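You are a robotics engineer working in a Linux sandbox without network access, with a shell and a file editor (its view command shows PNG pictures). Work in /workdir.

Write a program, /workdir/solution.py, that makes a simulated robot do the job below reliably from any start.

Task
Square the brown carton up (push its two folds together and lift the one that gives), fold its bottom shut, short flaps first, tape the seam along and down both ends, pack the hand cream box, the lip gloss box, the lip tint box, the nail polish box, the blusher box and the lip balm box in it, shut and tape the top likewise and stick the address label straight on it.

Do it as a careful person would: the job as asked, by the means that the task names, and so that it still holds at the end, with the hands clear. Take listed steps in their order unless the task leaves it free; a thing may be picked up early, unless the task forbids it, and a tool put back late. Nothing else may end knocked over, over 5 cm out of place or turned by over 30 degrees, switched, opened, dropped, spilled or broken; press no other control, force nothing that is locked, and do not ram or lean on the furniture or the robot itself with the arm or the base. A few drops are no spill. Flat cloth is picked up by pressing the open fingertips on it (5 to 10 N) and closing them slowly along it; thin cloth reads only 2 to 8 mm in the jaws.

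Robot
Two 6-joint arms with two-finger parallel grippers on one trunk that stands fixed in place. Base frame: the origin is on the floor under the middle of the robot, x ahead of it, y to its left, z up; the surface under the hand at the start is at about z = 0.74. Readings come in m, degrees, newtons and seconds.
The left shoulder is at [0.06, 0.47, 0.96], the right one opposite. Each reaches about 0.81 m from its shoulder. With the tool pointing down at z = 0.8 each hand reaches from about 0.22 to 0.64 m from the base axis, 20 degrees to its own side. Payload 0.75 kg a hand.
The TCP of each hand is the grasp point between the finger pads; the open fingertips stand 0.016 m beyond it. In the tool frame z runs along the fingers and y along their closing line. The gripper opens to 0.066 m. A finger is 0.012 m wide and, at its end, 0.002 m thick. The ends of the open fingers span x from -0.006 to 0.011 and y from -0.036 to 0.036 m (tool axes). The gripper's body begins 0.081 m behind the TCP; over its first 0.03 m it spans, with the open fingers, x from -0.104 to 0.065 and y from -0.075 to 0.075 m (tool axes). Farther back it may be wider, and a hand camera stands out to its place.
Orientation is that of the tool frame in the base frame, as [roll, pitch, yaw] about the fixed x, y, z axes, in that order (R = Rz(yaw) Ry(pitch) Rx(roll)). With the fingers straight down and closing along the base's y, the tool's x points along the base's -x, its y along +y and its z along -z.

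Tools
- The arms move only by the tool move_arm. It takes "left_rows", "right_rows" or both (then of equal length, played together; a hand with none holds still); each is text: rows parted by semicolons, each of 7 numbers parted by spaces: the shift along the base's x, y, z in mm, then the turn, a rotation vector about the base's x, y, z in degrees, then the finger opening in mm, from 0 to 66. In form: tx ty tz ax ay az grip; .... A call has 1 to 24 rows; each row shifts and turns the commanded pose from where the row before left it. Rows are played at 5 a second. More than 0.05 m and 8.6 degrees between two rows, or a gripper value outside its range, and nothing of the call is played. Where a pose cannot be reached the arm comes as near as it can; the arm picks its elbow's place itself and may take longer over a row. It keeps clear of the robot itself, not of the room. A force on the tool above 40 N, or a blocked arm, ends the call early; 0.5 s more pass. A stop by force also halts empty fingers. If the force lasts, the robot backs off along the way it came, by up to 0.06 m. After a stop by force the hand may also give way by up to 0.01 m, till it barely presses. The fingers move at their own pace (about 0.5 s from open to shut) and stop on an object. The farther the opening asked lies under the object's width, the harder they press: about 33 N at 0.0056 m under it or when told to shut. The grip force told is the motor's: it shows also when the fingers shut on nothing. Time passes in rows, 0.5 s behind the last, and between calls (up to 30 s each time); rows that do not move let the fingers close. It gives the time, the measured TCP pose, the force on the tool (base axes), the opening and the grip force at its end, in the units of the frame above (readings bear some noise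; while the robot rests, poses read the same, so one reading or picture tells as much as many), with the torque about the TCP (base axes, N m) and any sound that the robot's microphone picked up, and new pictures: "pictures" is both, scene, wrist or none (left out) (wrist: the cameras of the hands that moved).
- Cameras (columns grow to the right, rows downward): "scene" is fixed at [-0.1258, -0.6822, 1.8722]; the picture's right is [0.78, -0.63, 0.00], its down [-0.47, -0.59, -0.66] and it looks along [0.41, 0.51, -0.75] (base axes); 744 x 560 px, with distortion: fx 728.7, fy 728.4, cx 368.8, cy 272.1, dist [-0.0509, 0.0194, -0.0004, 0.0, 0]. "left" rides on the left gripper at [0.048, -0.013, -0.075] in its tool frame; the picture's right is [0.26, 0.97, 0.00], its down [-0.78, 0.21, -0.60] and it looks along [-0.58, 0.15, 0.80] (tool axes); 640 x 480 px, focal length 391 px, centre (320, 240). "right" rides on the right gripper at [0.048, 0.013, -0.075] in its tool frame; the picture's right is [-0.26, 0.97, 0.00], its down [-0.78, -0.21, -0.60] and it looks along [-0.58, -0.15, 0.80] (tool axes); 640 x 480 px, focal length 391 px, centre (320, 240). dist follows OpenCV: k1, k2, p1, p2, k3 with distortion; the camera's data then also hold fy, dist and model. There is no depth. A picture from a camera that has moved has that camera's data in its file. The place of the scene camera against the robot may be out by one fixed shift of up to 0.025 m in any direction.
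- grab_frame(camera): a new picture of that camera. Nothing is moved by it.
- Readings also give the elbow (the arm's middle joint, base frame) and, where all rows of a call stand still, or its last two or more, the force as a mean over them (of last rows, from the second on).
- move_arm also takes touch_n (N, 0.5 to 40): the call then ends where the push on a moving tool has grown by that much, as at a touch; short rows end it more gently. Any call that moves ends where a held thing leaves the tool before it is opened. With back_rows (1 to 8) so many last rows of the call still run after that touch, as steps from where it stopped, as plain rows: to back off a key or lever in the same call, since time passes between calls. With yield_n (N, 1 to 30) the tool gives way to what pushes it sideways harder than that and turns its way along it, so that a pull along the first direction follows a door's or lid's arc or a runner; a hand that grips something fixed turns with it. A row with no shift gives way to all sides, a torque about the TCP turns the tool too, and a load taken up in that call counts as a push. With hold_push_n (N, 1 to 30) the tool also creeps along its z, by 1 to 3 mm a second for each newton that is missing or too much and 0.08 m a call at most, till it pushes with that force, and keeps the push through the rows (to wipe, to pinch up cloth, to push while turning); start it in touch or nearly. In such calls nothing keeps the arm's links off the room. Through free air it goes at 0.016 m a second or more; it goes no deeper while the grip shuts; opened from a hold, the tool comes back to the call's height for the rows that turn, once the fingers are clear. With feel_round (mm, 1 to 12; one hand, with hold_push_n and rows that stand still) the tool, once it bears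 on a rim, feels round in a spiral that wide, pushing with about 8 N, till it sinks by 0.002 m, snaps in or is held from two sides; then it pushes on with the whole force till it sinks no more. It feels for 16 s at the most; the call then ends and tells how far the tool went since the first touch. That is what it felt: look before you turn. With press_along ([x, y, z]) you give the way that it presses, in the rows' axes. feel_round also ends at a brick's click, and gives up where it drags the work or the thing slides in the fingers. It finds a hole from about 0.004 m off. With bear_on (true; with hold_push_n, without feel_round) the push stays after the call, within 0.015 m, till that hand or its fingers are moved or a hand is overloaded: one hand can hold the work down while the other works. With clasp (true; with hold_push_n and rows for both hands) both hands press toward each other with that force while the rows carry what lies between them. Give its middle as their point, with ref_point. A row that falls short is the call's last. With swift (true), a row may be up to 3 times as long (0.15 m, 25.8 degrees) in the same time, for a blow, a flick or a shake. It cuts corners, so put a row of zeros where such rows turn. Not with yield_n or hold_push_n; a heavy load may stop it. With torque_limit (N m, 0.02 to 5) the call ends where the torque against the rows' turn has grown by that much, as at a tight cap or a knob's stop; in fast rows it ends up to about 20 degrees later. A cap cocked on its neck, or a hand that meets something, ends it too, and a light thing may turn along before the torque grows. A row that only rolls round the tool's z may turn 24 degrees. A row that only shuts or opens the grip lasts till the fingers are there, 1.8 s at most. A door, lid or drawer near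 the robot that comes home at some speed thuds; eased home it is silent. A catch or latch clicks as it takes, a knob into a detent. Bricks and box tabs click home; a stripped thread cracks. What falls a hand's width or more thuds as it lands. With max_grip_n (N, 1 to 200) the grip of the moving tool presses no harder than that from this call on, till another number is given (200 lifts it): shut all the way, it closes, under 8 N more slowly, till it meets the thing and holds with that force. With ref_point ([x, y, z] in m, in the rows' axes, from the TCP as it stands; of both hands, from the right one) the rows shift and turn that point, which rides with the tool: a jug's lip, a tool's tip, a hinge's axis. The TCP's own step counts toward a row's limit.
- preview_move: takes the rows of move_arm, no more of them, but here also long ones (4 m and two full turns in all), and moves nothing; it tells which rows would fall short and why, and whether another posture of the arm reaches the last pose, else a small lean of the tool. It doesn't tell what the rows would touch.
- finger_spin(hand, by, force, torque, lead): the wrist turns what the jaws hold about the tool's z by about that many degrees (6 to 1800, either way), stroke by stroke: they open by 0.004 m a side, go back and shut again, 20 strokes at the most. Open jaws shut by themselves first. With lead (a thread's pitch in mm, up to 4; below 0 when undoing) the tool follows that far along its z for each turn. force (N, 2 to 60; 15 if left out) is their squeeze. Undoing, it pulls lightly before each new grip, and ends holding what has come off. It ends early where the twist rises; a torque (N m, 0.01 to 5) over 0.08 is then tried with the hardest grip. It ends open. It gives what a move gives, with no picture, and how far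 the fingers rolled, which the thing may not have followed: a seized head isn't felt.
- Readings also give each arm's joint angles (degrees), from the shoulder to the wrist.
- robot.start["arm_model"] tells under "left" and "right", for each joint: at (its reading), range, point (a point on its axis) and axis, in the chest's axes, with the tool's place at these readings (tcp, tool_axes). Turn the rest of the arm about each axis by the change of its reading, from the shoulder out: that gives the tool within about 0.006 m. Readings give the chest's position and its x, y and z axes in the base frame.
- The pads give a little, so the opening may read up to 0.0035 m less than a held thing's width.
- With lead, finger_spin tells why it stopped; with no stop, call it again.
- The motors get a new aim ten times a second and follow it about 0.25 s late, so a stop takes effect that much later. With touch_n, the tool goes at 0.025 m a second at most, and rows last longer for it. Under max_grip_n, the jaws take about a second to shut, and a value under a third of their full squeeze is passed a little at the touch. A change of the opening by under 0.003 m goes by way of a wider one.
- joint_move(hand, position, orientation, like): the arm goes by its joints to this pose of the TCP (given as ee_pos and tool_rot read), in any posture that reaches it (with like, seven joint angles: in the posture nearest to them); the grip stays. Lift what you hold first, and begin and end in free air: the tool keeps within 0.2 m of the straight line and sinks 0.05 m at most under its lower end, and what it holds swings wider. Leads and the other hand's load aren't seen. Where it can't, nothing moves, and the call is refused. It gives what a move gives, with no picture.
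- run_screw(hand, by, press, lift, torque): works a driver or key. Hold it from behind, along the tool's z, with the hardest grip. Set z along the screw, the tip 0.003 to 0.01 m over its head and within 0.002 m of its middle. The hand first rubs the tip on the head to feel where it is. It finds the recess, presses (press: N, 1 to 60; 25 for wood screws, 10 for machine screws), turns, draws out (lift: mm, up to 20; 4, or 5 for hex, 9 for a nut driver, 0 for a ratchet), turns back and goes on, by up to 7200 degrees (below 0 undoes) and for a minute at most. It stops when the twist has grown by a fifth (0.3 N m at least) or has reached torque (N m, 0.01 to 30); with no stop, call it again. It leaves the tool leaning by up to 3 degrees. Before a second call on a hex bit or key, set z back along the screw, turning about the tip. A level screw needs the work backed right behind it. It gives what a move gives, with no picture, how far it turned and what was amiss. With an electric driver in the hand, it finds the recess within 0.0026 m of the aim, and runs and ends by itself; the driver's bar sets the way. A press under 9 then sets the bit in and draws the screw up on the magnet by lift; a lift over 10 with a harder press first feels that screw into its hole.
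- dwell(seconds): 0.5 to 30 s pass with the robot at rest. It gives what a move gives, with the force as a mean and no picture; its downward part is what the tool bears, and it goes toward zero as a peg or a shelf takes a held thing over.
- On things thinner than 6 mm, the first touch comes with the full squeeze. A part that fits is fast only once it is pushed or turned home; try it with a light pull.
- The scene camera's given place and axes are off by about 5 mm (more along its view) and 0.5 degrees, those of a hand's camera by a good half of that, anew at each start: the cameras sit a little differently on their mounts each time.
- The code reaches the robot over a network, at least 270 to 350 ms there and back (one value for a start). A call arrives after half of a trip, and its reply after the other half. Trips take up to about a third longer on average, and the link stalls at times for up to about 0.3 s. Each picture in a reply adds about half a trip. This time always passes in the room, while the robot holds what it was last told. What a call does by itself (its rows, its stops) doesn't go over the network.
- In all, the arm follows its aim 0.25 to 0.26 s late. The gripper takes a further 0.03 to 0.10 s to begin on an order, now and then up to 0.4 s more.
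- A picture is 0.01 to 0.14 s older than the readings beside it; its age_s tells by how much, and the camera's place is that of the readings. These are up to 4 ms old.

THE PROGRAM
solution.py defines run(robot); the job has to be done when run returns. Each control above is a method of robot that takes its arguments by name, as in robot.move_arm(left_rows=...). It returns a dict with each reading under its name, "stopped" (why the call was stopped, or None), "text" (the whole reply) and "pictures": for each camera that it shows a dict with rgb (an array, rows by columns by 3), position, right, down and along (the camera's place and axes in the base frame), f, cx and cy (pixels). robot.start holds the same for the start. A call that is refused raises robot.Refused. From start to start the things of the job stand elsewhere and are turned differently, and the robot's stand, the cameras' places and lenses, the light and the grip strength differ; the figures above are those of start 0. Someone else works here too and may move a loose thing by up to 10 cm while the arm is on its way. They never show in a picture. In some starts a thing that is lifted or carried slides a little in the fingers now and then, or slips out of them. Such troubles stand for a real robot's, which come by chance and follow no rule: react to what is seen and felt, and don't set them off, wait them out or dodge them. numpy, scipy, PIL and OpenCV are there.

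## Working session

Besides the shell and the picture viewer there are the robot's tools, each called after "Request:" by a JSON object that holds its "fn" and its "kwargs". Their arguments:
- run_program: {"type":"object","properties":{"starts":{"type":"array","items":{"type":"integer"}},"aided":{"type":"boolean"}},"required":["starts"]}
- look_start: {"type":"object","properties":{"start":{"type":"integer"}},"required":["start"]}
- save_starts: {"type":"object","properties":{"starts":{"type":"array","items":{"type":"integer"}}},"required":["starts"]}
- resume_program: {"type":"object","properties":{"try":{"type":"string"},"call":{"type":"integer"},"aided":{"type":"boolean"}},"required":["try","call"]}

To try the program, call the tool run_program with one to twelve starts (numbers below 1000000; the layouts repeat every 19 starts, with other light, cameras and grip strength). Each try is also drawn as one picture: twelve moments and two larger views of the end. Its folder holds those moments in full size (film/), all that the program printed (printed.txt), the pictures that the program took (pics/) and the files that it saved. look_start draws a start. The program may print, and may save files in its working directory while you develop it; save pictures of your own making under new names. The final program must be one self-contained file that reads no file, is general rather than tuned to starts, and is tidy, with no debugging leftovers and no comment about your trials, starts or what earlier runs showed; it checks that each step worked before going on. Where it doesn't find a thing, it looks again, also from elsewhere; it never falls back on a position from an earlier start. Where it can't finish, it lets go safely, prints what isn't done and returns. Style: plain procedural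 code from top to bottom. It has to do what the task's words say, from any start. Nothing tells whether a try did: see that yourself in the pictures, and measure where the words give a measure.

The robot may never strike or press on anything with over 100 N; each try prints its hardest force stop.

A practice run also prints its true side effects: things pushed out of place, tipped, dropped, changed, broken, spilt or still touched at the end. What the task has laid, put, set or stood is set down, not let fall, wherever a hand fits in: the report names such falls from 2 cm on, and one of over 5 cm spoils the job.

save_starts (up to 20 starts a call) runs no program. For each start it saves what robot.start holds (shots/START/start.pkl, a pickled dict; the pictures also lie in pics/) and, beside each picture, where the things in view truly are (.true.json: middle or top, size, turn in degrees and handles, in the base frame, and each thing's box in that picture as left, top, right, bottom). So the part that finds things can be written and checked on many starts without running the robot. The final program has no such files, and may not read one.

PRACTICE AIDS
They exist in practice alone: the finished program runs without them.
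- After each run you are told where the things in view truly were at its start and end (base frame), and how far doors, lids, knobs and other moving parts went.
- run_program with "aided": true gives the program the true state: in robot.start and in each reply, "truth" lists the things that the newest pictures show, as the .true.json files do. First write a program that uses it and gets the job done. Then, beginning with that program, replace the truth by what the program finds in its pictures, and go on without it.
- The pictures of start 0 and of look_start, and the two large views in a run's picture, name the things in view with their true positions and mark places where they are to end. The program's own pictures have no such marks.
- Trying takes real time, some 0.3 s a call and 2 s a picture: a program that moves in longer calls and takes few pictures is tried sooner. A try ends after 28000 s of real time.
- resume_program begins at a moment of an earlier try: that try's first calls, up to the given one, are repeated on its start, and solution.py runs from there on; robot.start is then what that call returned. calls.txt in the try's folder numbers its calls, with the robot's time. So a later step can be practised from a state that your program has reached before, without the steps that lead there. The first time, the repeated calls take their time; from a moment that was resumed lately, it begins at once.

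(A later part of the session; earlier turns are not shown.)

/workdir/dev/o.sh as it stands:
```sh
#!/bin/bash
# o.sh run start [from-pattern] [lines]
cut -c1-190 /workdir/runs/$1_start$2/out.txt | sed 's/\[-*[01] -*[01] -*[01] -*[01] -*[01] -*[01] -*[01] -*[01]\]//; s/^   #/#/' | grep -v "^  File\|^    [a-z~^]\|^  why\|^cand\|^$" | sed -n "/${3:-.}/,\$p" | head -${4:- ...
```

Request:
{"fn": "run_program", "kwargs": {"starts": [19,20,23,25,27,28,32,35], "aided": true}}

```text
start 19: the program ran to its end; ended at 644 s after 210 calls; force stops 0; side effects: none; picture: runs/056_start19/film.png
truly, at the start (base frame, m): hand cream box middle [0.606, 0.33, 0.762], turned -92.0 degrees; lip gloss box middle [0.608, 0.405, 0.758], turned -92.0 degrees; lip tint box middle [0.464, 0.259, 0.759], turned -92.0 degrees; nail polish box middle [0.604, 0.255, 0.762], turned -92.0 degrees; blusher box middle [0.466, 0.334, 0.757], turned -92.0 degrees; lip balm box middle [0.468, 0.409, 0.758], turned -92.0 degrees; address label middle [0.429, -0.448, 0.82], turned -85.0 degrees; brown carton back bottom flap middle [0.328, -0.009, 0.751], turned to 0.0 degrees (shut 90.0, open 0.0); brown carton back wall middle [0.399, -0.052, 0.751], turned to 178.0 degrees (shut 90.0, open 0.0); brown carton right wall middle [0.384, -0.078, 0.744], turned to 2.0 degrees (shut 90.0, open 0.0); brown carton back top flap middle [0.471, -0.095, 0.751], turned to 0.0 degrees (shut 90.0, open 0.0); brown carton front bottom flap middle [0.4, 0.111, 0.742], turned to 0.0 degrees (shut 90.0, open 0.0); brown carton right top flap middle [0.452, -0.119, 0.744], turned to -0.0 degrees (shut 90.0, open 0.0); brown carton left bottom flap middle [0.418, 0.135, 0.748],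 turned to 0.0 degrees (shut 90.0, open 0.0); brown carton left wall middle [0.487, 0.094, 0.748], turned to 2.0 degrees (shut 90.0, open 0.0); brown carton front top flap middle [0.543, 0.025, 0.742], turned to 0.0 degrees (shut 90.0, open 0.0)
truly, at the end (base frame, m): brown carton middle [0.354, -0.075, 0.859], turned -31.0 degrees; hand cream box middle [0.606, 0.33, 0.762], turned -92.0 degrees; brown carton inside top [0.391, -0.014, 0.901], turned -31.0 degrees; lip gloss box middle [0.608, 0.405, 0.758], turned -92.0 degrees; lip tint box middle [0.464, 0.259, 0.759], turned -92.0 degrees; nail polish box middle [0.604, 0.255, 0.762], turned -92.0 degrees; blusher box middle [0.466, 0.334, 0.757], turned -92.0 degrees; lip balm box middle [0.468, 0.409, 0.758], turned -92.0 degrees; address label middle [0.429, -0.448, 0.82], turned -85.0 degrees; label feeder middle [0.455, -0.446, 0.782], turned -85.0 degrees; white tool tray middle [0.468, -0.375, 0.746], turned -85.0 degrees; red tape gun middle [0.467, -0.302, 0.774], turned 3.0 degrees; white goods tray middle [0.536, 0.332, 0.746], turned -92.0 degrees
truly, parts that move: brown carton back bottom flap turns from 90 (shut) to 0 (open) degrees: 0 at the start, -12.9 to 90.3 on the way, 90.3 at the end; brown carton back wall turns from 90 (shut) to 0 (open) degrees: 178 at the start, 45 to 178 on the way, 90.6 at the end; brown carton right wall turns from 90 (shut) to 0 (open) degrees: 2 at the start, 2 to 135 on the way, 89.4 at the end; brown carton back top flap turns from 90 (shut) to 0 (open) degrees: 0 at the start, -1 to 0.5 on the way, -0.8 at the end; brown carton front bottom flap turns from 90 (shut) to 0 (open) degrees: 0 at the start, -0.1 to 90.3 on the way, 90.3 at the end; brown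 carton right top flap turns from 90 (shut) to 0 (open) degrees: -0 at the start, -0.1 to 0.6 on the way, 0.5 at the end; brown carton left bottom flap turns from 90 (shut) to 0 (open) degrees: 0 at the start, 0 to 146.7 on the way, 90 at the end; brown carton left wall turns from 90 (shut) to 0 (open) degrees: 2 at the start, 2 to 135 on the way, 89.4 at the end
Stopped: the tape does not hold the seam. Not done: tape the bottom; turn the carton over; pack the goods; fold the top; tape the top; stick the label on.

start 20: the program ran to its end; ended at 655 s after 216 calls; force stops 0; side effects: none; picture: runs/056_start20/film.png
truly, at the start (base frame, m): brown carton middle [0.473, 0.07, 0.742], turned -108.0 degrees; hand cream box middle [0.636, 0.324, 0.762], turned -95.0 degrees; brown carton inside top [0.433, 0.083, 0.813], turned -108.0 degrees; lip gloss box middle [0.642, 0.399, 0.758], turned -95.0 degrees; lip tint box middle [0.49, 0.261, 0.759], turned -95.0 degrees; nail polish box middle [0.63, 0.249, 0.762], turned -95.0 degrees; blusher box middle [0.497, 0.336, 0.757], turned -95.0 degrees; lip balm box middle [0.503, 0.411, 0.758], turned -95.0 degrees; address label middle [0.475, -0.433, 0.82], turned -105.0 degrees; brown carton back bottom flap middle [0.35, -0.037, 0.751], turned to 0.0 degrees (shut 90.0, open 0.0); brown carton right bottom flap middle [0.345, -0.067, 0.744], turned to -0.0 degrees (shut 90.0, open 0.0); brown carton back wall middle [0.43, -0.063, 0.751], turned to 178.0 degrees (shut 90.0, open 0.0); brown carton front bottom flap middle [0.393, 0.096, 0.742], turned to 0.0 degrees (shut 90.0, open 0.0); brown carton right wall middle [0.421, -0.092, 0.744], turned to 2.0 degrees (shut 90.0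, open 0.0); brown carton left bottom flap middle [0.406, 0.123, 0.748], turned to 0.0 degrees (shut 90.0, open 0.0); brown carton left wall middle [0.482, 0.099, 0.748], turned to 2.0 degrees (shut 90.0, open 0.0)
truly, at the end (base frame, m): brown carton middle [0.345, -0.073, 0.859], turned -32.0 degrees; hand cream box middle [0.636, 0.324, 0.762], turned -95.0 degrees; brown carton inside top [0.383, -0.013, 0.901], turned -32.0 degrees; lip gloss box middle [0.642, 0.399, 0.758], turned -95.0 degrees; lip tint box middle [0.49, 0.261, 0.759], turned -95.0 degrees; nail polish box middle [0.63, 0.249, 0.762], turned -95.0 degrees; blusher box middle [0.497, 0.336, 0.757], turned -95.0 degrees; lip balm box middle [0.503, 0.411, 0.758], turned -95.0 degrees; address label middle [0.476, -0.433, 0.82], turned -105.0 degrees; label feeder middle [0.501, -0.439, 0.782], turned -105.0 degrees; white tool tray middle [0.537, -0.376, 0.746], turned -105.0 degrees; white goods tray middle [0.566, 0.33, 0.746], turned -95.0 degrees
truly, parts that move: brown carton back bottom flap turns from 90 (shut) to 0 (open) degrees: 0 at the start, -13 to 90.3 on the way, 90.3 at the end; brown carton right bottom flap turns from 90 (shut) to 0 (open) degrees: -0 at the start, -0.7 to 145.1 on the way, 90 at the end; brown carton back wall turns from 90 (shut) to 0 (open) degrees: 178 at the start, 45 to 178 on the way, 91 at the end; brown carton front bottom flap turns from 90 (shut) to 0 (open) degrees: 0 at the start, 0 to 90.4 on the way, 90.3 at the end; brown carton right wall turns from 90 (shut) to 0 (open) degrees: 2 at the start, 2 to 135 on the way, 89 at the end; brown carton left bottom flap turns from 90 (shut) to 0 (open) degrees: 0 at the start, -0.1 to 144.1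 on the way, 90 at the end; brown carton left wall turns from 90 (shut) to 0 (open) degrees: 2 at the start, 2 to 135 on the way, 89 at the end; brown carton left top flap turns from 90 (shut) to 0 (open) degrees: 0 at the start, -1 to 0 on the way, -0.9 at the end
Stopped: the tape does not hold the seam. Not done: tape the bottom; turn the carton over; pack the goods; fold the top; tape the top; stick the label on.

start 23: the program ran to its end; ended at 938 s after 324 calls; force stops 0; side effects: none; picture: runs/056_start23/film.png
truly, at the start (base frame, m): brown carton middle [0.468, 0.092, 0.742], turned -93.0 degrees; hand cream box middle [0.473, 0.352, 0.762], turned 89.0 degrees; brown carton inside top [0.426, 0.094, 0.813], turned -93.0 degrees; lip gloss box middle [0.471, 0.277, 0.758], turned 89.0 degrees; lip tint box middle [0.615, 0.423, 0.759], turned 89.0 degrees; nail polish box middle [0.475, 0.427, 0.762], turned 89.0 degrees; blusher box middle [0.613, 0.348, 0.757], turned 89.0 degrees; lip balm box middle [0.611, 0.273, 0.758], turned 89.0 degrees; address label middle [0.414, -0.383, 0.82], turned -87.0 degrees; white goods tray middle [0.543, 0.35, 0.746], turned 89.0 degrees; brown carton back bottom flap middle [0.378, -0.044, 0.751], turned to 0.0 degrees (shut 90.0, open 0.0); brown carton right bottom flap middle [0.381, -0.074, 0.744], turned to -0.0 degrees (shut 90.0, open 0.0); brown carton front bottom flap middle [0.385, 0.096, 0.742], turned to 0.0 degrees (shut 90.0, open 0.0); brown carton left bottom flap middle [0.39, 0.126, 0.748], turned to 0.0 degrees (shut 90.0, open 0.0); brown carton back wall middle [0.462, -0.048, 0.751], turned to 178.0 degrees (shut 90.0, open 0.0); brown carton left wall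 middle [0.47, 0.122, 0.748], turned to 2.0 degrees (shut 90.0, open 0.0)
truly, at the end (base frame, m): brown carton middle [0.459, 0.042, 0.79], turned -89.0 degrees; hand cream box middle [0.375, 0.017, 0.764], turned 82.0 degrees; lip gloss box middle [0.39, -0.038, 0.76], turned 91.0 degrees; lip tint box middle [0.385, 0.112, 0.761], turned 91.0 degrees; nail polish box middle [0.414, 0.062, 0.763], turned 86.0 degrees; blusher box middle [0.394, 0.027, 0.793], turned 37.0 degrees; lip balm box middle [0.383, 0.035, 0.818], turned 87.0 degrees; address label middle [0.414, -0.383, 0.82], turned -87.0 degrees; label feeder middle [0.44, -0.381, 0.782], turned -87.0 degrees; white tool tray middle [0.455, -0.31, 0.746], turned -87.0 degrees; white goods tray middle [0.543, 0.35, 0.746], turned 88.0 degrees; red tape gun middle [0.446, -0.237, 0.774], turned 3.0 degrees
truly, parts that move: brown carton back bottom flap turns from 90 (shut) to 0 (open) degrees: 0 at the start, -23.3 to 90.3 on the way, 90 at the end; brown carton right bottom flap turns from 90 (shut) to 0 (open) degrees: -0 at the start, -0.7 to 136.7 on the way, 89.7 at the end; brown carton front bottom flap turns from 90 (shut) to 0 (open) degrees: 0 at the start, -0.7 to 90.3 on the way, 90 at the end; brown carton left bottom flap turns from 90 (shut) to 0 (open) degrees: 0 at the start, 0 to 146.5 on the way, 89.7 at the end; brown carton back wall turns from 90 (shut) to 0 (open) degrees: 178 at the start, 45 to 178 on the way, 90.7 at the end; brown carton left wall turns from 90 (shut) to 0 (open) degrees: 2 at the start, 2 to 135 on the way, 89.3 at the end; brown carton right wall turns from 90 (shut) to 0 (open) degrees: 2 at the start, 2 to 135 on the way, 89.3 at the end; brown carton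 left top flap turns from 90 (shut) to 0 (open) degrees: 0 at the start, -122.3 to 145.1 on the way, 87.9 at the end
Stopped: the short flaps do not stay down. Not done: fold the top; tape the top; stick the label on.

start 25: the program ran to its end; ended at 649 s after 217 calls; force stops 0; side effects: none; picture: runs/056_start25/film.png
truly, at the start (base frame, m): brown carton middle [0.393, 0.153, 0.742], turned -88.0 degrees; hand cream box middle [0.533, 0.43, 0.762], turned -89.0 degrees; brown carton inside top [0.351, 0.152, 0.813], turned -88.0 degrees; lip gloss box middle [0.531, 0.505, 0.758], turned -89.0 degrees; lip tint box middle [0.394, 0.352, 0.759], turned -89.0 degrees; nail polish box middle [0.534, 0.355, 0.762], turned -89.0 degrees; blusher box middle [0.393, 0.427, 0.757], turned -89.0 degrees; lip balm box middle [0.391, 0.502, 0.758], turned -89.0 degrees; brown carton back bottom flap middle [0.314, 0.01, 0.751], turned to 0.0 degrees (shut 90.0, open 0.0); brown carton back wall middle [0.398, 0.013, 0.751], turned to 178.0 degrees (shut 90.0, open 0.0); brown carton front bottom flap middle [0.309, 0.15, 0.742], turned to 0.0 degrees (shut 90.0, open 0.0); brown carton left bottom flap middle [0.312, 0.181, 0.748], turned to 0.0 degrees (shut 90.0, open 0.0); brown carton left wall middle [0.392, 0.183, 0.748], turned to 2.0 degrees (shut 90.0, open 0.0); brown carton back top flap middle [0.481, 0.016, 0.751], turned to 0.0 degrees (shut 90.0, open 0.0); brown carton front top flap middle [0.476, 0.156, 0.742], turned to 0.0 degrees (shut 90.0, open 0.0); brown carton left top flap middle [0.471, 0.186, 0.748], turned to 0.0 degrees (shut 90.0, open 0.0)
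truly, at the end (base frame, m): brown carton middle [0.336, -0.072, 0.859], turned -29.0 degrees; brown carton inside top [0.371, -0.01, 0.901], turned -29.0 degrees; lip gloss box middle [0.531, 0.505, 0.758], turned -89.0 degrees; blusher box middle [0.393, 0.427, 0.757], turned -89.0 degrees; lip balm box middle [0.391, 0.502, 0.758], turned -89.0 degrees; address label middle [0.393, -0.34, 0.82], turned -80.0 degrees; label feeder middle [0.419, -0.336, 0.782], turned -80.0 degrees; white goods tray middle [0.463, 0.429, 0.746], turned -89.0 degrees; white tool tray middle [0.426, -0.264, 0.746], turned -80.0 degrees; red tape gun middle [0.41, -0.193, 0.774], turned 8.0 degrees
truly, parts that move: brown carton back bottom flap turns from 90 (shut) to 0 (open) degrees: 0 at the start, -12.5 to 90.3 on the way, 90.3 at the end; brown carton back wall turns from 90 (shut) to 0 (open) degrees: 178 at the start, 45 to 178 on the way, 90.5 at the end; brown carton front bottom flap turns from 90 (shut) to 0 (open) degrees: 0 at the start, 0 to 90.3 on the way, 90.3 at the end; brown carton left bottom flap turns from 90 (shut) to 0 (open) degrees: 0 at the start, -0.1 to 146.6 on the way, 89.9 at the end; brown carton left wall turns from 90 (shut) to 0 (open) degrees: 2 at the start, 2 to 135 on the way, 89.5 at the end; brown carton back top flap turns from 90 (shut) to 0 (open) degrees: 0 at the start, -0.7 to 1 on the way, -0.4 at the end; brown carton front top flap turns from 90 (shut) to 0 (open) degrees: 0 at the start, -0.1 to 1.7 on the way, 1.7 at the end; brown carton left top flap turns from 90 (shut) to 0 (open) degrees: 0 at the start, -1.4 to 0.5 on the way, -1.1 at the end
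Stopped: the tape does not hold the seam. Not done: tape the bottom; turn the carton over; pack the goods; fold the top; tape the top; stick the label on.

start 27: the program ran to its end; ended at 643 s after 212 calls; force stops 0; side effects: none; picture: runs/056_start27/film.png
truly, at the start (base frame, m): brown carton middle [0.43, -0.02, 0.742], turned -89.0 degrees; hand cream box middle [0.508, 0.23, 0.762], turned -90.0 degrees; brown carton inside top [0.388, -0.02, 0.813], turned -89.0 degrees; lip gloss box middle [0.508, 0.305, 0.758], turned -90.0 degrees; lip tint box middle [0.368, 0.155, 0.759], turned -90.0 degrees; nail polish box middle [0.508, 0.155, 0.762], turned -90.0 degrees; blusher box middle [0.368, 0.23, 0.757], turned -90.0 degrees; lip balm box middle [0.368, 0.305, 0.758], turned -90.0 degrees; address label middle [0.397, -0.551, 0.82], turned -92.0 degrees; white goods tray middle [0.438, 0.23, 0.746], turned -90.0 degrees; brown carton back bottom flap middle [0.348, -0.161, 0.751], turned to 0.0 degrees (shut 90.0, open 0.0); brown carton right bottom flap middle [0.353, -0.191, 0.744], turned to -0.0 degrees (shut 90.0, open 0.0); brown carton back wall middle [0.432, -0.159, 0.751], turned to 178.0 degrees (shut 90.0, open 0.0); brown carton front bottom flap middle [0.346, -0.021, 0.742], turned to 0.0 degrees (shut 90.0, open 0.0); brown carton left bottom flap middle [0.349, 0.009, 0.748], turned to 0.0 degrees (shut 90.0, open 0.0); brown carton left wall middle [0.429, 0.011, 0.748], turned to 2.0 degrees (shut 90.0, open 0.0)
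truly, at the end (base frame, m): brown carton middle [0.355, -0.081, 0.859], turned -32.0 degrees; hand cream box middle [0.508, 0.23, 0.762], turned -90.0 degrees; brown carton inside top [0.392, -0.02, 0.901], turned -32.0 degrees; lip gloss box middle [0.508, 0.305, 0.758], turned -90.0 degrees; lip tint box middle [0.368, 0.155, 0.759], turned -90.0 degrees; nail polish box middle [0.508, 0.155, 0.762], turned -90.0 degrees; blusher box middle [0.368, 0.23, 0.757], turned -90.0 degrees; lip balm box middle [0.368, 0.305, 0.758], turned -90.0 degrees; address label middle [0.397, -0.551, 0.82], turned -92.0 degrees; label feeder middle [0.423, -0.551, 0.782], turned -92.0 degrees; red tape gun middle [0.45, -0.414, 0.774], turned -8.0 degrees; white tool tray middle [0.445, -0.482, 0.746], turned -92.0 degrees; white goods tray middle [0.438, 0.23, 0.746], turned -90.0 degrees
truly, parts that move: brown carton back bottom flap turns from 90 (shut) to 0 (open) degrees: 0 at the start, -14.6 to 90.3 on the way, 90.3 at the end; brown carton right bottom flap turns from 90 (shut) to 0 (open) degrees: -0 at the start, -0.5 to 144.9 on the way, 90 at the end; brown carton back wall turns from 90 (shut) to 0 (open) degrees: 178 at the start, 45 to 178 on the way, 88.4 at the end; brown carton front bottom flap turns from 90 (shut) to 0 (open) degrees: 0 at the start, 0 to 90.3 on the way, 90.2 at the end; brown carton left bottom flap turns from 90 (shut) to 0 (open) degrees: 0 at the start, 0 to 134.5 on the way, 90 at the end; brown carton left wall turns from 90 (shut) to 0 (open) degrees: 2 at the start, 2 to 135 on the way, 91.6 at the end; brown carton back top flap turns from 90 (shut) to 0 (open) degrees: 0 at the start, 0 to 0 on the way, 0 at the end; brown carton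 left top flap turns from 90 (shut) to 0 (open) degrees: 0 at the start, -0.9 to 0 on the way, -0.8 at the end
Stopped: the tape does not hold the seam. Not done: tape the bottom; turn the carton over; pack the goods; fold the top; tape the top; stick the label on.

start 28: the program ran to its end; ended at 508 s after 167 calls; force stops 0; side effects: none; picture: runs/056_start28/film.png
truly, at the start (base frame, m): brown carton middle [0.388, -0.032, 0.742], turned 1.0 degrees; hand cream box middle [0.385, 0.383, 0.762], turned 1.0 degrees; brown carton inside top [0.389, -0.075, 0.813], turned 1.0 degrees; lip gloss box middle [0.31, 0.382, 0.758], turned 1.0 degrees; lip tint box middle [0.462, 0.244, 0.759], turned 1.0 degrees; nail polish box middle [0.46, 0.384, 0.762], turned 1.0 degrees; blusher box middle [0.387, 0.243, 0.757], turned 1.0 degrees; lip balm box middle [0.312, 0.242, 0.758], turned 1.0 degrees; address label middle [0.419, -0.53, 0.82], turned -100.0 degrees; white goods tray middle [0.386, 0.313, 0.746], turned 1.0 degrees; brown carton front top flap middle [0.386, 0.051, 0.742], turned to 0.0 degrees (shut 90.0, open 0.0); brown carton left top flap middle [0.356, 0.047, 0.748], turned to 0.0 degrees (shut 90.0, open 0.0); brown carton left wall middle [0.358, -0.033, 0.748], turned to 2.0 degrees (shut 90.0, open 0.0); brown carton back top flap middle [0.526, 0.055, 0.751], turned to 0.0 degrees (shut 90.0, open 0.0); brown carton left bottom flap middle [0.36, -0.113, 0.748], turned to 0.0 degrees (shut 90.0, open 0.0); brown carton front bottom flap middle [0.39, -0.116, 0.742], turned to 0.0 degrees (shut 90.0, open 0.0)
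truly, at the end (base frame, m): brown carton middle [0.36, -0.05, 0.859], turned -32.0 degrees; hand cream box middle [0.385, 0.383, 0.762], turned 1.0 degrees; brown carton inside top [0.398, 0.011, 0.901], turned -32.0 degrees; lip gloss box middle [0.31, 0.382, 0.758], turned 1.0 degrees; lip tint box middle [0.462, 0.244, 0.759], turned 1.0 degrees; nail polish box middle [0.46, 0.384, 0.762], turned 1.0 degrees; lip balm box middle [0.312, 0.242, 0.758], turned 1.0 degrees; address label middle [0.419, -0.53, 0.82], turned -100.0 degrees; label feeder middle [0.444, -0.535, 0.782], turned -100.0 degrees; white tool tray middle [0.476, -0.469, 0.746], turned -100.0 degrees; red tape gun middle [0.484, -0.398, 0.774], turned -11.0 degrees; white goods tray middle [0.386, 0.313, 0.746], turned 1.0 degrees
truly, parts that move: brown carton front top flap turns from 90 (shut) to 0 (open) degrees: 0 at the start, 0 to 1.1 on the way, 1.1 at the end; brown carton left top flap turns from 90 (shut) to 0 (open) degrees: 0 at the start, -1.1 to 0.5 on the way, -1 at the end; brown carton left wall turns from 90 (shut) to 0 (open) degrees: 2 at the start, 2 to 135 on the way, 89 at the end; brown carton back top flap turns from 90 (shut) to 0 (open) degrees: 0 at the start, 0 to 0.4 on the way, 0.4 at the end; brown carton left bottom flap turns from 90 (shut) to 0 (open) degrees: 0 at the start, 0 to 140.7 on the way, 90 at the end; brown carton front bottom flap turns from 90 (shut) to 0 (open) degrees: 0 at the start, -0.1 to 90.3 on the way, 90.3 at the end; brown carton back wall turns from 90 (shut) to 0 (open) degrees: 178 at the start, 45 to 178 on the way, 91 at the end; brown carton back bottom flap turns from 90 (shut) to 0 (open) degrees: 0 at the start, -13.2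 to 90.3 on the way, 90.3 at the end
Stopped: the right hand cannot reach [0.18 0.13 1.06]. Not done: tape the bottom; turn the carton over; pack the goods; fold the top; tape the top; stick the label on.

start 32: the program ran to its end; ended at 148 s after 31 calls; force stops 0; side effects: none; picture: runs/056_start32/film.png
truly, at the start (base frame, m): hand cream box middle [0.467, 0.409, 0.762], turned -76.0 degrees; brown carton inside top [0.465, 0.088, 0.813], turned -175.0 degrees; lip gloss box middle [0.449, 0.482, 0.758], turned -76.0 degrees; lip tint box middle [0.349, 0.303, 0.759], turned -76.0 degrees; nail polish box middle [0.485, 0.336, 0.762], turned -76.0 degrees; blusher box middle [0.331, 0.376, 0.757], turned -76.0 degrees; lip balm box middle [0.313, 0.448, 0.758], turned -76.0 degrees; address label middle [0.383, -0.331, 0.82], turned -90.0 degrees; brown carton back wall middle [0.33, 0.033, 0.751], turned to 178.0 degrees (shut 90.0, open 0.0); brown carton back top flap middle [0.338, -0.05, 0.751], turned to 0.0 degrees (shut 90.0, open 0.0); brown carton back bottom flap middle [0.322, 0.117, 0.751], turned to 0.0 degrees (shut 90.0, open 0.0); brown carton front top flap middle [0.477, -0.037, 0.742], turned to 0.0 degrees (shut 90.0, open 0.0); brown carton left wall middle [0.499, 0.049, 0.748], turned to 2.0 degrees (shut 90.0, open 0.0); brown carton left top flap middle [0.507, -0.03, 0.748], turned to 0.0 degrees (shut 90.0, open 0.0); white goods tray middle [0.399, 0.392, 0.746], turned -76.0 degrees; brown carton front bottom flap middle [0.461, 0.13, 0.742], turned to 0.0 degrees (shut 90.0, open 0.0)
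truly, at the end (base frame, m): hand cream box middle [0.467, 0.409, 0.762], turned -76.0 degrees; brown carton inside top [0.465, 0.088, 0.813], turned -175.0 degrees; lip gloss box middle [0.449, 0.482, 0.758], turned -76.0 degrees; lip tint box middle [0.349, 0.303, 0.759], turned -76.0 degrees; nail polish box middle [0.485, 0.336, 0.762], turned -76.0 degrees; blusher box middle [0.331, 0.376, 0.757], turned -76.0 degrees; lip balm box middle [0.313, 0.448, 0.758], turned -76.0 degrees; address label middle [0.383, -0.331, 0.82], turned -90.0 degrees; label feeder middle [0.409, -0.331, 0.782], turned -90.0 degrees; white goods tray middle [0.399, 0.392, 0.746], turned -76.0 degrees; white tool tray middle [0.428, -0.261, 0.746], turned -90.0 degrees; red tape gun middle [0.419, -0.191, 0.774], turned 0.0 degrees
truly, parts that move: brown carton back wall turns from 90 (shut) to 0 (open) degrees: 178 at the start, 178 to 178 on the way, 178 at the end; brown carton back top flap turns from 90 (shut) to 0 (open) degrees: 0 at the start, 0 to 0 on the way, 0 at the end; brown carton back bottom flap turns from 90 (shut) to 0 (open) degrees: 0 at the start, 0 to 0 on the way, 0 at the end; brown carton front top flap turns from 90 (shut) to 0 (open) degrees: 0 at the start, 0 to 0 on the way, 0 at the end; brown carton left wall turns from 90 (shut) to 0 (open) degrees: 2 at the start, 2 to 2 on the way, 2 at the end; brown carton left top flap turns from 90 (shut) to 0 (open) degrees: 0 at the start, 0 to 0 on the way, 0 at the end; brown carton front bottom flap turns from 90 (shut) to 0 (open) degrees: 0 at the start, 0 to 0 on the way, 0 at the end; brown carton left bottom flap turns from 90 (shut) to 0 (open) degrees: 0 at the start, 0 to 0 on the way, 0 at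 the end
Stopped: the hand cream box is not to be seen. Not done: find the goods, the gun and the label; square the carton; fold the bottom; tape the bottom; turn the carton over; pack the goods; fold the top; tape the top; stick the label on.

start 35: the program ran to its end; ended at 470 s after 155 calls; force stops 0; side effects: none; picture: runs/056_start35/film.png
truly, at the start (base frame, m): brown carton middle [0.353, 0.156, 0.742], turned -98.0 degrees; hand cream box middle [0.517, 0.44, 0.762], turned -92.0 degrees; brown carton inside top [0.311, 0.161, 0.813], turned -98.0 degrees; lip gloss box middle [0.52, 0.515, 0.758], turned -92.0 degrees; lip tint box middle [0.375, 0.37, 0.759], turned -92.0 degrees; nail polish box middle [0.515, 0.366, 0.762], turned -92.0 degrees; blusher box middle [0.378, 0.445, 0.757], turned -92.0 degrees; lip balm box middle [0.38, 0.52, 0.758], turned -92.0 degrees; address label middle [0.391, -0.328, 0.82], turned -99.0 degrees; brown carton back bottom flap middle [0.252, 0.028, 0.751], turned to 0.0 degrees (shut 90.0, open 0.0); brown carton back wall middle [0.335, 0.017, 0.751], turned to 178.0 degrees (shut 90.0, open 0.0); brown carton right bottom flap middle [0.251, -0.002, 0.744], turned to -0.0 degrees (shut 90.0, open 0.0); brown carton right wall middle [0.331, -0.013, 0.744], turned to 2.0 degrees (shut 90.0, open 0.0); brown carton back top flap middle [0.418, 0.006, 0.751], turned to 0.0 degrees (shut 90.0, open 0.0); brown carton right top flap middle [0.41, -0.023, 0.744], turned to -0.0 degrees (shut 90.0, open 0.0); brown carton front bottom flap middle [0.27, 0.167, 0.742], turned to 0.0 degrees (shut 90.0, open 0.0)
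truly, at the end (base frame, m): brown carton middle [0.286, -0.039, 0.859], turned -44.0 degrees; hand cream box middle [0.517, 0.44, 0.762], turned -92.0 degrees; brown carton inside top [0.336, 0.013, 0.901], turned -44.0 degrees; lip gloss box middle [0.52, 0.515, 0.758], turned -92.0 degrees; lip tint box middle [0.375, 0.37, 0.759], turned -92.0 degrees; nail polish box middle [0.515, 0.366, 0.762], turned -92.0 degrees; blusher box middle [0.378, 0.445, 0.757], turned -92.0 degrees; lip balm box middle [0.38, 0.52, 0.758], turned -92.0 degrees; address label middle [0.391, -0.328, 0.82], turned -99.0 degrees; label feeder middle [0.416, -0.332, 0.782], turned -99.0 degrees; white goods tray middle [0.447, 0.443, 0.746], turned -92.0 degrees; white tool tray middle [0.446, -0.266, 0.746], turned -99.0 degrees; red tape gun middle [0.449, -0.195, 0.774], turned -9.0 degrees
truly, parts that move: brown carton back bottom flap turns from 90 (shut) to 0 (open) degrees: 0 at the start, -13.4 to 13.2 on the way, 1 at the end; brown carton back wall turns from 90 (shut) to 0 (open) degrees: 178 at the start, 45 to 178 on the way, 92.7 at the end; brown carton right bottom flap turns from 90 (shut) to 0 (open) degrees: -0 at the start, -0.3 to 130.2 on the way, 78.5 at the end; brown carton right wall turns from 90 (shut) to 0 (open) degrees: 2 at the start, 2 to 135 on the way, 87.3 at the end; brown carton back top flap turns from 90 (shut) to 0 (open) degrees: 0 at the start, 0 to 0 on the way, 0 at the end; brown carton right top flap turns from 90 (shut) to 0 (open) degrees: -0 at the start, -0 to 0.4 on the way, 0.4 at the end; brown carton front bottom flap turns from 90 (shut) to 0 (open) degrees: 0 at the start, -0.7 to 25.1 on the way, 10.1 at the end; brown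 carton left bottom flap turns from 90 (shut) to 0 (open) degrees: 0 at the start, 0 to 147 on the way, 88.5 at the end
Stopped: the long flaps do not fold. Not done: fold the bottom; tape the bottom; turn the carton over; pack the goods; fold the top; tape the top; stick the label on.
```

```bash
cd /workdir/dev; for s in 19 20 23 25 27; do echo "-- $s"; grep "taped\|HOLD\|hold gamma" ../runs/056_start$s/out.txt | grep -v "hold gamma" | tr -s ' \n' ' '; echo; done; ./o.sh 056 19 "STEP 4" 75 | cut -c1-150
```

```text
-- 19
 #118 HOLD 0.52 gamma 52 [-44 -17 -13] #166 HOLD 0.52 gamma 49 [-37 -17 -12] 
-- 20
 #124 HOLD 0.55 gamma 46 [-39 -17 -7] #172 HOLD 0.47 gamma 43 [-36 -17 -9] 
-- 23
 #118 HOLD 0.52 gamma 50 [-42 -17 -13] taped 1.00 taped 1.00 taped 0.67 taped 1.00 
-- 25
 #125 HOLD 0.56 gamma 52 [-38 -17 -4] #173 HOLD 0.57 gamma 52 [-38 -17 -5] 
-- 27
 #120 HOLD 0.52 gamma 48 [-39 -17 -13] #168 HOLD 0.44 gamma 41 [-31 -17 -13] 
=== STEP 4 tape the bottom
#109 gun 0.74 ('[454 -304 774]', '4.9', ('[-0 1]', 5.0))
#111 gun 0.51 ('[454 -305 774]', '5.5', ('[0 0]', 5.0))
#112 take_gun r[-0 -0 1] w 0.0498 ([0.453, -0.305, 0.774], 5.0, 0)
#114 take_gun r[-2 -0 -4] w 0.0217 ([0.486, -0.302, 0.888], 4.0, 45)
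#116 take_gun r[-0 2 1] w 0.0217 ([0.365, -0.295, 1.024], -141.0, 53)
#117 draw_tape r[-2 -0 2] box [388 -9 859] X-32/0 Yz-90 sh90 [53 87 53 89 0 1 0 -1]
#118 HOLD 0.52 gamma 52 [-44 -17 -13]
   hold gamma 52 tip [-44. -20. -12.] twist 0 roller [ 0.531 -0.061  0.889] tilt 100
#119 draw_tape l[-1 0 -1] box [388 -8 859] X-32/-0 Yz-90 sh90 [54 87 55 89 0 1 0 -1]
#120 draw_tape l[-2 0 0] box [388 -9 859] X-32/-0 Yz-90 sh90 [90 90 90 90 0 1 0 -1]
#121 roll [-135 -45 -3] miss [-0 1] far -1 w 0.0217 
   hold gamma 52 tip [-44. -19. -12.] twist 0 roller [ 0.504 -0.077  0.866] tilt 91
#121  box [388 -9 859] X-32/-0 Yz-90 sh90 [90 90 90 90 0 1 0 -1]
#122 roll [-115 -46 -3] miss [1 -8] far 3 w 0.0217 
#123 roll [-114 -46 -3] miss [16 -8] far 7 w 0.0226 
#124 roll [-98 -46 -3] miss [2 -8] far 5 w 0.0229 
[125] heard: rip
#125 roll [-96 -26 -3] miss [0 -9] far 4 w 0.0229 rip
[126] heard: rip
#126 roll [-96 -4 -3] miss [1 -2] far 3 w 0.0231 rip
#127 roll [-115 -1 -3] miss [8 2] far 2 w 0.0222 
   hold gamma 52 tip [-46. -19. -12.] twist -3 roller [ 0.488 -0.067  0.906] tilt 91
#127  box [388 -9 859] X-32/-0 Yz-90 sh90 [90 90 90 90 0 1 0 -1]
#128 roll [-107 23 0] miss [2 -7] far 1 w 0.0218 
#129 roll [-72 23 0] miss [1 -8] far 4 w 0.0218 
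[130] heard: rip
#130 roll [-72 12 0] miss [-2 1] far 0 w 0.0218 rip
   hold gamma 52 tip [-46. -20. -11.] twist -0 roller [ 0.454 -0.046  0.92 ] tilt 91
#130  box [388 -9 859] X-32/-0 Yz-90 sh90 [90 90 90 90 0 1 0 -1]
[131] heard: rip, rip
#131 roll [-30 13 10] miss [-7 -0] far -0 w 0.0218 rip, rip
#132 draw_tape l[1 -0 -2] box [388 -8 859] X-32/-0 Yz-90 sh90 [90 90 90 90 0 1 0 -1]
#133 draw_tape l[-0 2 1] box [388 -8 859] X-32/-0 Yz-90 sh90 [90 90 90 90 0 1 0 -1]
#134 draw_tape l[1 2 0] box [388 -8 859] X-32/-0 Yz-90 sh90 [90 90 90 90 0 1 0 -1]
[135] heard: rip, rip, rip
#135 roll [40 13 25] miss [-5 -1] far -0 w 0.0218 rip, rip, rip
[136] heard: rip, rip, rip
#136 roll [90 13 50] miss [-2 -5] far -0 w 0.0219 rip, rip, rip
[137] heard: rip
#137 roll [112 13 56] miss [8 -17] far -1 w 0.0218 rip
#138 roll [115 -2 56] miss [3 -16] far 2 w 0.0218 
#139 roll [115 -2 56] miss [-1 -12] far 3 w 0.0219 
[140] heard: rip
#140 roll [114 -2 56] miss [-13 -13] far 8 w 0.0229 rip
#141 roll [101 -2 56] miss [-2 -12] far 5 w 0.023 
[142] heard: rip
#142 roll [99 -20 54] miss [-2 -12] far 5 w 0.0239 rip
[143] heard: snap
#143 roll [99 -34 50] miss [-2 -6] far 4 w 0.0239 snap
#144 roll [120 -36 50] miss [1 1] far 1 w 0.0236 
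#145 roll [150 -60 26] miss [1 -7] far 3 w 0.0232 
#146 roll [150 40 25] miss [3 2] far 0 w 0.0232 
#147 draw_tape l[1 1 -4] box [391 -10 859] X-31/0 Yz-90 sh90 [90 90 90 90 0 1 0 -1]
#149 draw_tape r[4 2 -3] box [391 -10 859] X-31/0 Yz-90 sh90 [90 90 90 90 0 1 0 -1]
#151 put_gun_back r[2 1 1] w 0.0219 ([0.499, -0.302, 0.886], 2.0, 44)
#152 put_gun_back r[1 1 2] w 0.0219 ([0.475, -0.303, 0.819], 4.0, 19)
#153 put_gun_back r[1 -1 0] w 0.0218 ([0.463, -0.304, 0.774], 4.0, 0)
#155 rise r[0 0 -2] box [391 -11 859] X-31/-0 Yz-90 sh90 [90 90 90 90 1 0 0 -1]
   fit 0.51 reach 0.04 box [389 -10 860] X-31 Yz-90 sh90 [63 84 96 90 0 0 0 0]
SEEN #156 tape_seam box [389 -10 860] X-31 Yz-90 sh90 [63 84 96 90 0 0 0 0]
#156    true box [391 -10 859] X-31/0 Yz-90 sh90 [90 90 90 90 1 0 0 -1]
taping place [ 0.385 -0.006  0.74 ] 150 room 0.019 now 0.017
#158 gun 0.71 ('[465 -303 774]', '3.9', ('[1 1]', 4.0))
#159 gun 0.48 ('[464 -304 774]', '4.4', ('[1 -0]', 4.0))
#160 take_gun r[1 0 1] w 0.0496 ([0.463, -0.304, 0.774], 4.0, 0)
#162 take_gun r[-2 -0 -5] w 0.022 ([0.499, -0.302, 0.892], 4.0, 38)
#164 take_gun r[-0 1 0] w 0.022 ([0.364, -0.296, 1.025], -141.0, 49)
#165 draw_tape r[-1 -0 2] box [391 -10 859] X-31/0 Yz-90 sh90 [90 90 90 90 1 0 0 -1]
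#166 HOLD 0.52 gamma 49 [-37 -17 -12]
   hold gamma 49 tip [-37. -20. -11.] twist -0 roller [ 0.532 -0.067  0.895] tilt 98
#167 draw_tape l[-1 0 -5] box [391 -10 859] X-31/-0 Yz-90 sh90 [90 90 90 90 1 0 0 -1]
#168 draw_tape l[-2 0 -0] box [392 -14 859] X-31/-0 Yz-90 sh90 [90 90 90 90 1 0 0 -1]
#169 roll [-135 -45 -3] miss [-0 1] far -0 w 0.022 
   hold gamma 49 tip [-37. -20. -11.] twist -1 roller [ 0.51  -0.079  0.865] tilt 91
```

```bash
cd /workdir/dev; for s in 19 20 23 25 27 28 35; do echo "-- $s"; grep -A1 "^SEEN" ../runs/056_start$s/out.txt | grep -v "^--" | sed 's/^ *#[0-9]* *true box/   T/; s/SEEN //; s/Yz-*90//; s/ box//' | paste - - | tr -s ' \t' ' ' | cut -c1-190; done; ls ../runs/056_start19/p15[5-7]* ../runs/056_start19/p20*
```

```text
-- 19
#49 open_flat_carton [432 15 798] X-91 Yz0 sh51 [0 0 0 0 0 0 0 0] T [433 16 798] X-91/-0 Yz0 sh51 [-0 0 0 0 0 -0 0 0]
#60 stand_on_bench [385 23 860] X-90 sh51 [0 0 0 0 0 0 0 0] T [387 23 859] X-90/-0 sh50 [0 -0 0 0 0 -0 0 0]
#75 square_carton [384 25 860] X-91 sh91 [0 0 0 0 0 0 0 0] T [386 25 859] X-91/0 sh92 [1 -0 0 0 0 -0 0 0]
#87 shut_upper_end [384 25 860] X-90 sh90 [0 84 0 90 0 0 0 0] T [385 25 859] X-90/0 sh90 [1 84 0 89 0 -0 0 0]
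#96 place_for_taping [387 -7 860] X-31 sh90 [0 84 0 90 0 0 0 0] T [389 -7 859] X-30/-0 sh87 [2 84 0 89 0 1 0 -1]
#107 shut_upper_end [386 -9 860] X-32 sh90 [51 84 51 90 0 0 0 0] T [388 -8 859] X-32/-0 sh90 [53 87 53 89 0 1 0 -1]
#156 tape_seam [389 -10 860] X-31 sh90 [63 84 96 90 0 0 0 0] T [391 -10 859] X-31/0 sh90 [90 90 90 90 1 0 0 -1]
#204 tape_seam [391 -14 860] X-31 sh90 [63 84 96 90 0 0 0 0] T [393 -14 859] X-31/-0 sh89 [90 90 90 90 2 0 -1 -1]
-- 20
#48 open_flat_carton [455 38 798] X-89 Yz0 sh51 [0 0 0 0 0 0 0 0] T [455 38 799] X-90/0 Yz0 sh52 [0 -0 0 0 0 0 0 0]
#59 stand_on_bench [385 18 860] X-90 sh54 [0 0 0 0 0 0 0 0] T [385 20 859] X-91/-0 sh53 [0 -0 1 0 0 0 0 0]
#74 square_carton [386 22 860] X-90 sh91 [0 -3 0 0 0 0 0 0] T [385 22 859] X-91/0 sh91 [0 -1 1 -0 0 0 0 0]
#86 shut_upper_end [385 24 860] X-89 sh89 [0 87 0 87 0 0 0 0] T [385 24 859] X-90/0 sh89 [0 88 1 87 0 0 0 -1]
#95 place_for_taping [389 -1 860] X-31 sh89 [0 87 0 87 0 0 0 0] T [389 0 859] X-31/0 sh88 [1 88 1 87 0 1 0 -1]
#102 place_for_taping [386 -4 860] X-31 sh89 [0 87 0 87 0 0 0 0] T [385 -3 859] X-30/0 sh87 [1 88 1 87 0 1 0 -1]
#113 shut_upper_end [384 -3 860] X-31 sh89 [54 87 54 87 0 0 0 0] T [385 -3 859] X-32/0 sh89 [52 88 53 87 0 1 0 -1]
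#162 tape_seam [384 -3 860] X-31 sh89 [63 87 96 87 0 0 0 0] T [384 -4 859] X-32/-0 sh89 [90 90 90 90 2 1 -0 -1]
#210 tape_seam [386 -8 860] X-32 sh89 [63 87 96 87 0 0 0 0] T [386 -8 859] X-32/0 sh89 [90 90 90 90 2 1 -0 -1]
-- 23
#48 open_flat_carton [390 62 798] X-80 Yz0 sh52 [0 0 0 0 0 0 0 0] T [391 64 799] X-80/-0 Yz-0 sh52 [0 -0 0 0 0 -0 0 0]
#59 stand_on_bench [433 44 860] X-99 sh49 [0 0 -3 3 0 0 0 0] T [434 45 859] X-99/-0 sh47 [0 -0 -6 0 0 1 -0 0]
#74 square_carton [432 44 860] X-99 sh92 [0 0 -6 3 0 0 0 0] T [434 44 859] X-99/-0 sh92 [0 -1 -5 0 0 1 -0 0]
#86 shut_upper_end [433 46 860] X-99 sh90 [0 84 -6 90 0 0 0 0] T [435 47 859] X-99/0 sh89 [0 82 -5 89 0 1 -0 0]
#96 place_for_taping [392 1 860] X-30 sh90 [0 84 -6 90 0 0 0 0] T [393 1 859] X-29/-0 sh87 [1 82 -5 88 0 -1 -0 -1]
#107 shut_upper_end [393 -2 860] X-31 sh90 [51 84 51 90 0 0 0 0] T [395 -2 859] X-31/-0 sh90 [53 87 53 89 0 -1 -0 -1]
#156 tape_seam [399 -7 860] X-29 sh90 [93 84 96 90 0 0 0 0] T [401 -6 859] X-29/-0 sh89 [90 90 90 90 1 -1 0 -1]
#167 turn_over [420 24 860] X-90 sh90 [90 90 90 90 0 0 0 0] T [423 25 859] X-90/-0 sh89 [90 90 90 90 1 -1 0 -1]
#178 turn_over [389 24 813] X-89 Yz0 sh90 [90 90 90 90 0 0 -48 -3] T [390 24 814] X-90/0 Yz-0 sh89 [90 90 90 90 0 -1 0 -1]
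#188 stand_on_bench [389 29 790] X-90 sh90 [90 90 90 90 0 0 0 0] T [390 29 790] X-90/0 sh89 [90 90 90 90 0 -1 1 -1]
#222 pack_all [389 34 790] X-90 sh90 [90 90 90 90 -72 -69 -72 -72] T [390 35 790] X-90/0 sh89 [90 90 90 90 -73 -71 -74 -73]
#279 pack_all [389 37 790] X-90 sh90 [90 90 90 90 -72 -69 -72 -72] T [391 38 790] X-90/0 sh89 [90 90 90 90 -73 -71 -73 -73]
#293 shut_upper_end [392 40 790] X-89 sh90 [90 90 90 90 -72 63 -72 87] T [394 40 790] X-89/-0 sh89 [90 90 90 90 -73 65 -73 88]
#306 shut_upper_end [392 40 790] X-89 sh90 [90 90 90 90 -72 63 -72 87] T [394 41 790] X-89/-0 sh89 [90 90 90 90 -73 65 -73 88]
#319 shut_upper_end [393 41 790] X-89 sh90 [90 90 90 90 -72 63 -72 87] T [394 41 790] X-89/0 sh89 [90 90 90 90 -73 65 -73 88]
-- 25
#49 open_flat_carton [396 118 797] X-88 Yz0 sh51 [0 0 0 0 0 0 0 0] T [395 120 798] X-88/0 Yz-0 sh51 [0 -0 0 0 0 0 0 0]
#60 stand_on_bench [387 54 860] X-90 sh50 [0 0 0 0 0 0 0 0] T [387 57 859] X-90/0 sh50 [0 -0 0 0 0 0 0 0]
#75 square_carton [386 57 860] X-90 sh92 [0 -3 0 0 0 0 0 0] T [387 56 859] X-90/0 sh92 [0 -0 0 -0 0 0 0 0]
#87 shut_upper_end [385 60 860] X-90 sh91 [0 81 0 90 0 0 0 0] T [386 59 859] X-89/-0 sh90 [0 84 0 89 0 0 0 -1]
#96 place_for_taping [377 4 860] X-35 sh91 [0 81 0 90 0 0 0 0] T [378 4 859] X-34/-0 sh91 [1 84 0 89 0 1 0 -1]
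#103 place_for_taping [370 -5 860] X-30 sh91 [0 81 0 90 0 0 0 0] T [370 -3 859] X-28/-0 sh87 [1 84 0 88 0 1 0 -1]
#114 shut_upper_end [370 -4 860] X-31 sh91 [54 81 51 90 0 0 0 0] T [371 -4 859] X-30/-0 sh90 [53 87 53 89 0 1 0 -1]
#163 tape_seam [372 -5 860] X-30 sh91 [63 81 72 90 0 0 0 0] T [373 -6 859] X-29/-0 sh90 [90 90 90 90 1 1 0 -1]
#211 tape_seam [374 -10 860] X-30 sh91 [63 81 72 90 0 0 0 0] T [376 -12 859] X-29/0 sh90 [90 90 90 90 2 1 -0 -1]
-- 27
#50 open_flat_carton [429 -70 801] X-89 Yz0 sh55 [0 0 0 0 0 0 0 0] T [430 -70 802] X-88/-0 Yz0 sh56 [0 0 0 0 0 0 0 0]
#61 stand_on_bench [390 -43 860] X-91 sh53 [0 0 0 0 0 0 0 0] T [390 -43 859] X-90/0 sh52 [0 0 -1 0 0 0 0 0]
#76 square_carton [388 -41 860] X-91 sh92 [0 -3 0 3 0 0 0 0] T [389 -42 859] X-91/0 sh92 [0 -0 -1 1 0 0 0 0]
#88 shut_upper_end [389 -40 860] X-91 sh90 [0 87 0 81 0 0 0 0] T [390 -41 859] X-91/-0 sh91 [0 88 -1 81 0 0 0 -1]
#98 place_for_taping [389 -13 860] X-33 sh90 [0 87 0 81 0 0 0 0] T [390 -12 859] X-31/0 sh88 [0 88 -1 81 0 1 0 -1]
#109 shut_upper_end [386 -15 860] X-33 sh90 [54 87 54 81 0 0 0 0] T [386 -15 859] X-33/-0 sh92 [53 89 53 89 0 1 0 -1]
#158 tape_seam [387 -15 860] X-32 sh90 [36 87 72 81 0 0 0 0] T [388 -15 859] X-32/0 sh92 [90 90 90 90 0 1 0 -1]
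#206 tape_seam [389 -19 860] X-32 sh90 [39 87 72 81 0 0 0 0] T [390 -19 859] X-32/-0 sh92 [90 90 90 90 1 1 0 -1]
-- 28
#57 open_flat_carton [434 -20 800] X-89 Yz0 sh54 [0 0 0 0 0 0 0 0] T [434 -20 801] X-90/-0 Yz0 sh54 [0 0 0 0 0 0 0 0]
#68 stand_on_bench [390 -12 860] X-90 sh53 [0 0 0 0 0 0 0 0] T [390 -11 859] X-91/0 sh52 [0 0 1 0 0 0 0 0]
#83 square_carton [389 -12 860] X-91 sh90 [0 0 0 0 0 0 0 0] T [389 -12 859] X-91/0 sh90 [0 -0 -0 0 0 0 0 0]
#97 shut_upper_end [389 -14 860] X-91 sh90 [0 90 0 87 0 0 0 0] T [389 -14 859] X-91/0 sh90 [0 88 -0 85 0 0 0 0]
#106 place_for_taping [390 0 860] X-31 sh90 [0 90 0 87 0 0 0 0] T [391 0 859] X-31/0 sh89 [0 88 -0 85 0 0 0 -1]
#113 place_for_taping [385 -3 860] X-31 sh90 [0 90 0 87 0 0 0 0] T [386 -4 859] X-30/0 sh87 [0 88 -0 85 0 0 0 -1]
#124 shut_upper_end [388 -4 860] X-32 sh90 [54 90 51 87 0 0 0 0] T [389 -5 859] X-32/0 sh89 [53 88 53 87 0 0 0 -1]
-- 35
#47 open_flat_carton [437 114 797] X-90 Yz0 sh50 [0 0 0 0 0 0 0 0] T [437 115 798] X-89/-0 Yz0 sh50 [0 0 0 0 0 0 0 0]
#58 stand_on_bench [384 66 860] X-90 sh53 [0 0 0 0 0 0 0 0] T [386 67 859] X-89/0 sh52 [0 0 0 0 0 0 0 0]
#73 square_carton [383 69 860] X-91 sh91 [0 0 0 0 0 0 0 0] T [384 68 859] X-90/-0 sh91 [0 -0 1 1 0 0 0 0]
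#85 shut_upper_end [383 76 860] X-91 sh87 [0 72 0 90 0 0 0 0] T [384 75 859] X-90/0 sh87 [0 73 1 89 0 0 0 -1]
#98 shut_upper_end [382 78 860] X-91 sh87 [0 81 0 90 0 0 0 0] T [384 76 859] X-90/-0 sh87 [0 84 1 89 0 0 0 -1]
#107 place_for_taping [408 7 860] X-27 sh87 [0 81 0 90 0 0 0 0] T [411 7 859] X-26/0 sh87 [2 78 0 89 0 0 0 -1]
#114 place_for_taping [407 6 860] X-32 sh87 [0 81 0 90 0 0 0 0] T [409 7 859] X-31/-0 sh87 [2 78 0 89 0 0 0 -1]
#121 place_for_taping [409 5 860] X-33 sh87 [0 81 0 90 0 0 0 0] T [411 6 859] X-32/0 sh87 [2 78 0 89 0 0 0 -1]
#128 place_for_taping [400 -4 860] X-30 sh87 [0 81 0 90 0 0 0 0] T [403 -4 859] X-29/-0 sh87 [2 78 0 89 0 0 0 -1]
#136 shut_upper_end [373 -10 860] X-33 sh87 [3 81 0 90 0 0 0 0] T [376 -12 859] X-32/-0 sh87 [6 78 1 89 0 0 0 -1]
#143 shut_upper_end [357 5 860] X-40 sh87 [6 81 0 90 0 0 0 0] T [360 4 859] X-39/0 sh87 [7 79 1 89 0 0 0 -1]
#150 shut_upper_end [337 7 860] X-45 sh87 [9 81 0 90 0 0 0 0] T [340 5 859] X-44/-0 sh87 [10 78 1 88 0 0 0 -1]
../runs/056_start19/p156_left.png
../runs/056_start19/p156_right.png
../runs/056_start19/p204_left.png
../runs/056_start19/p204_right.png
```

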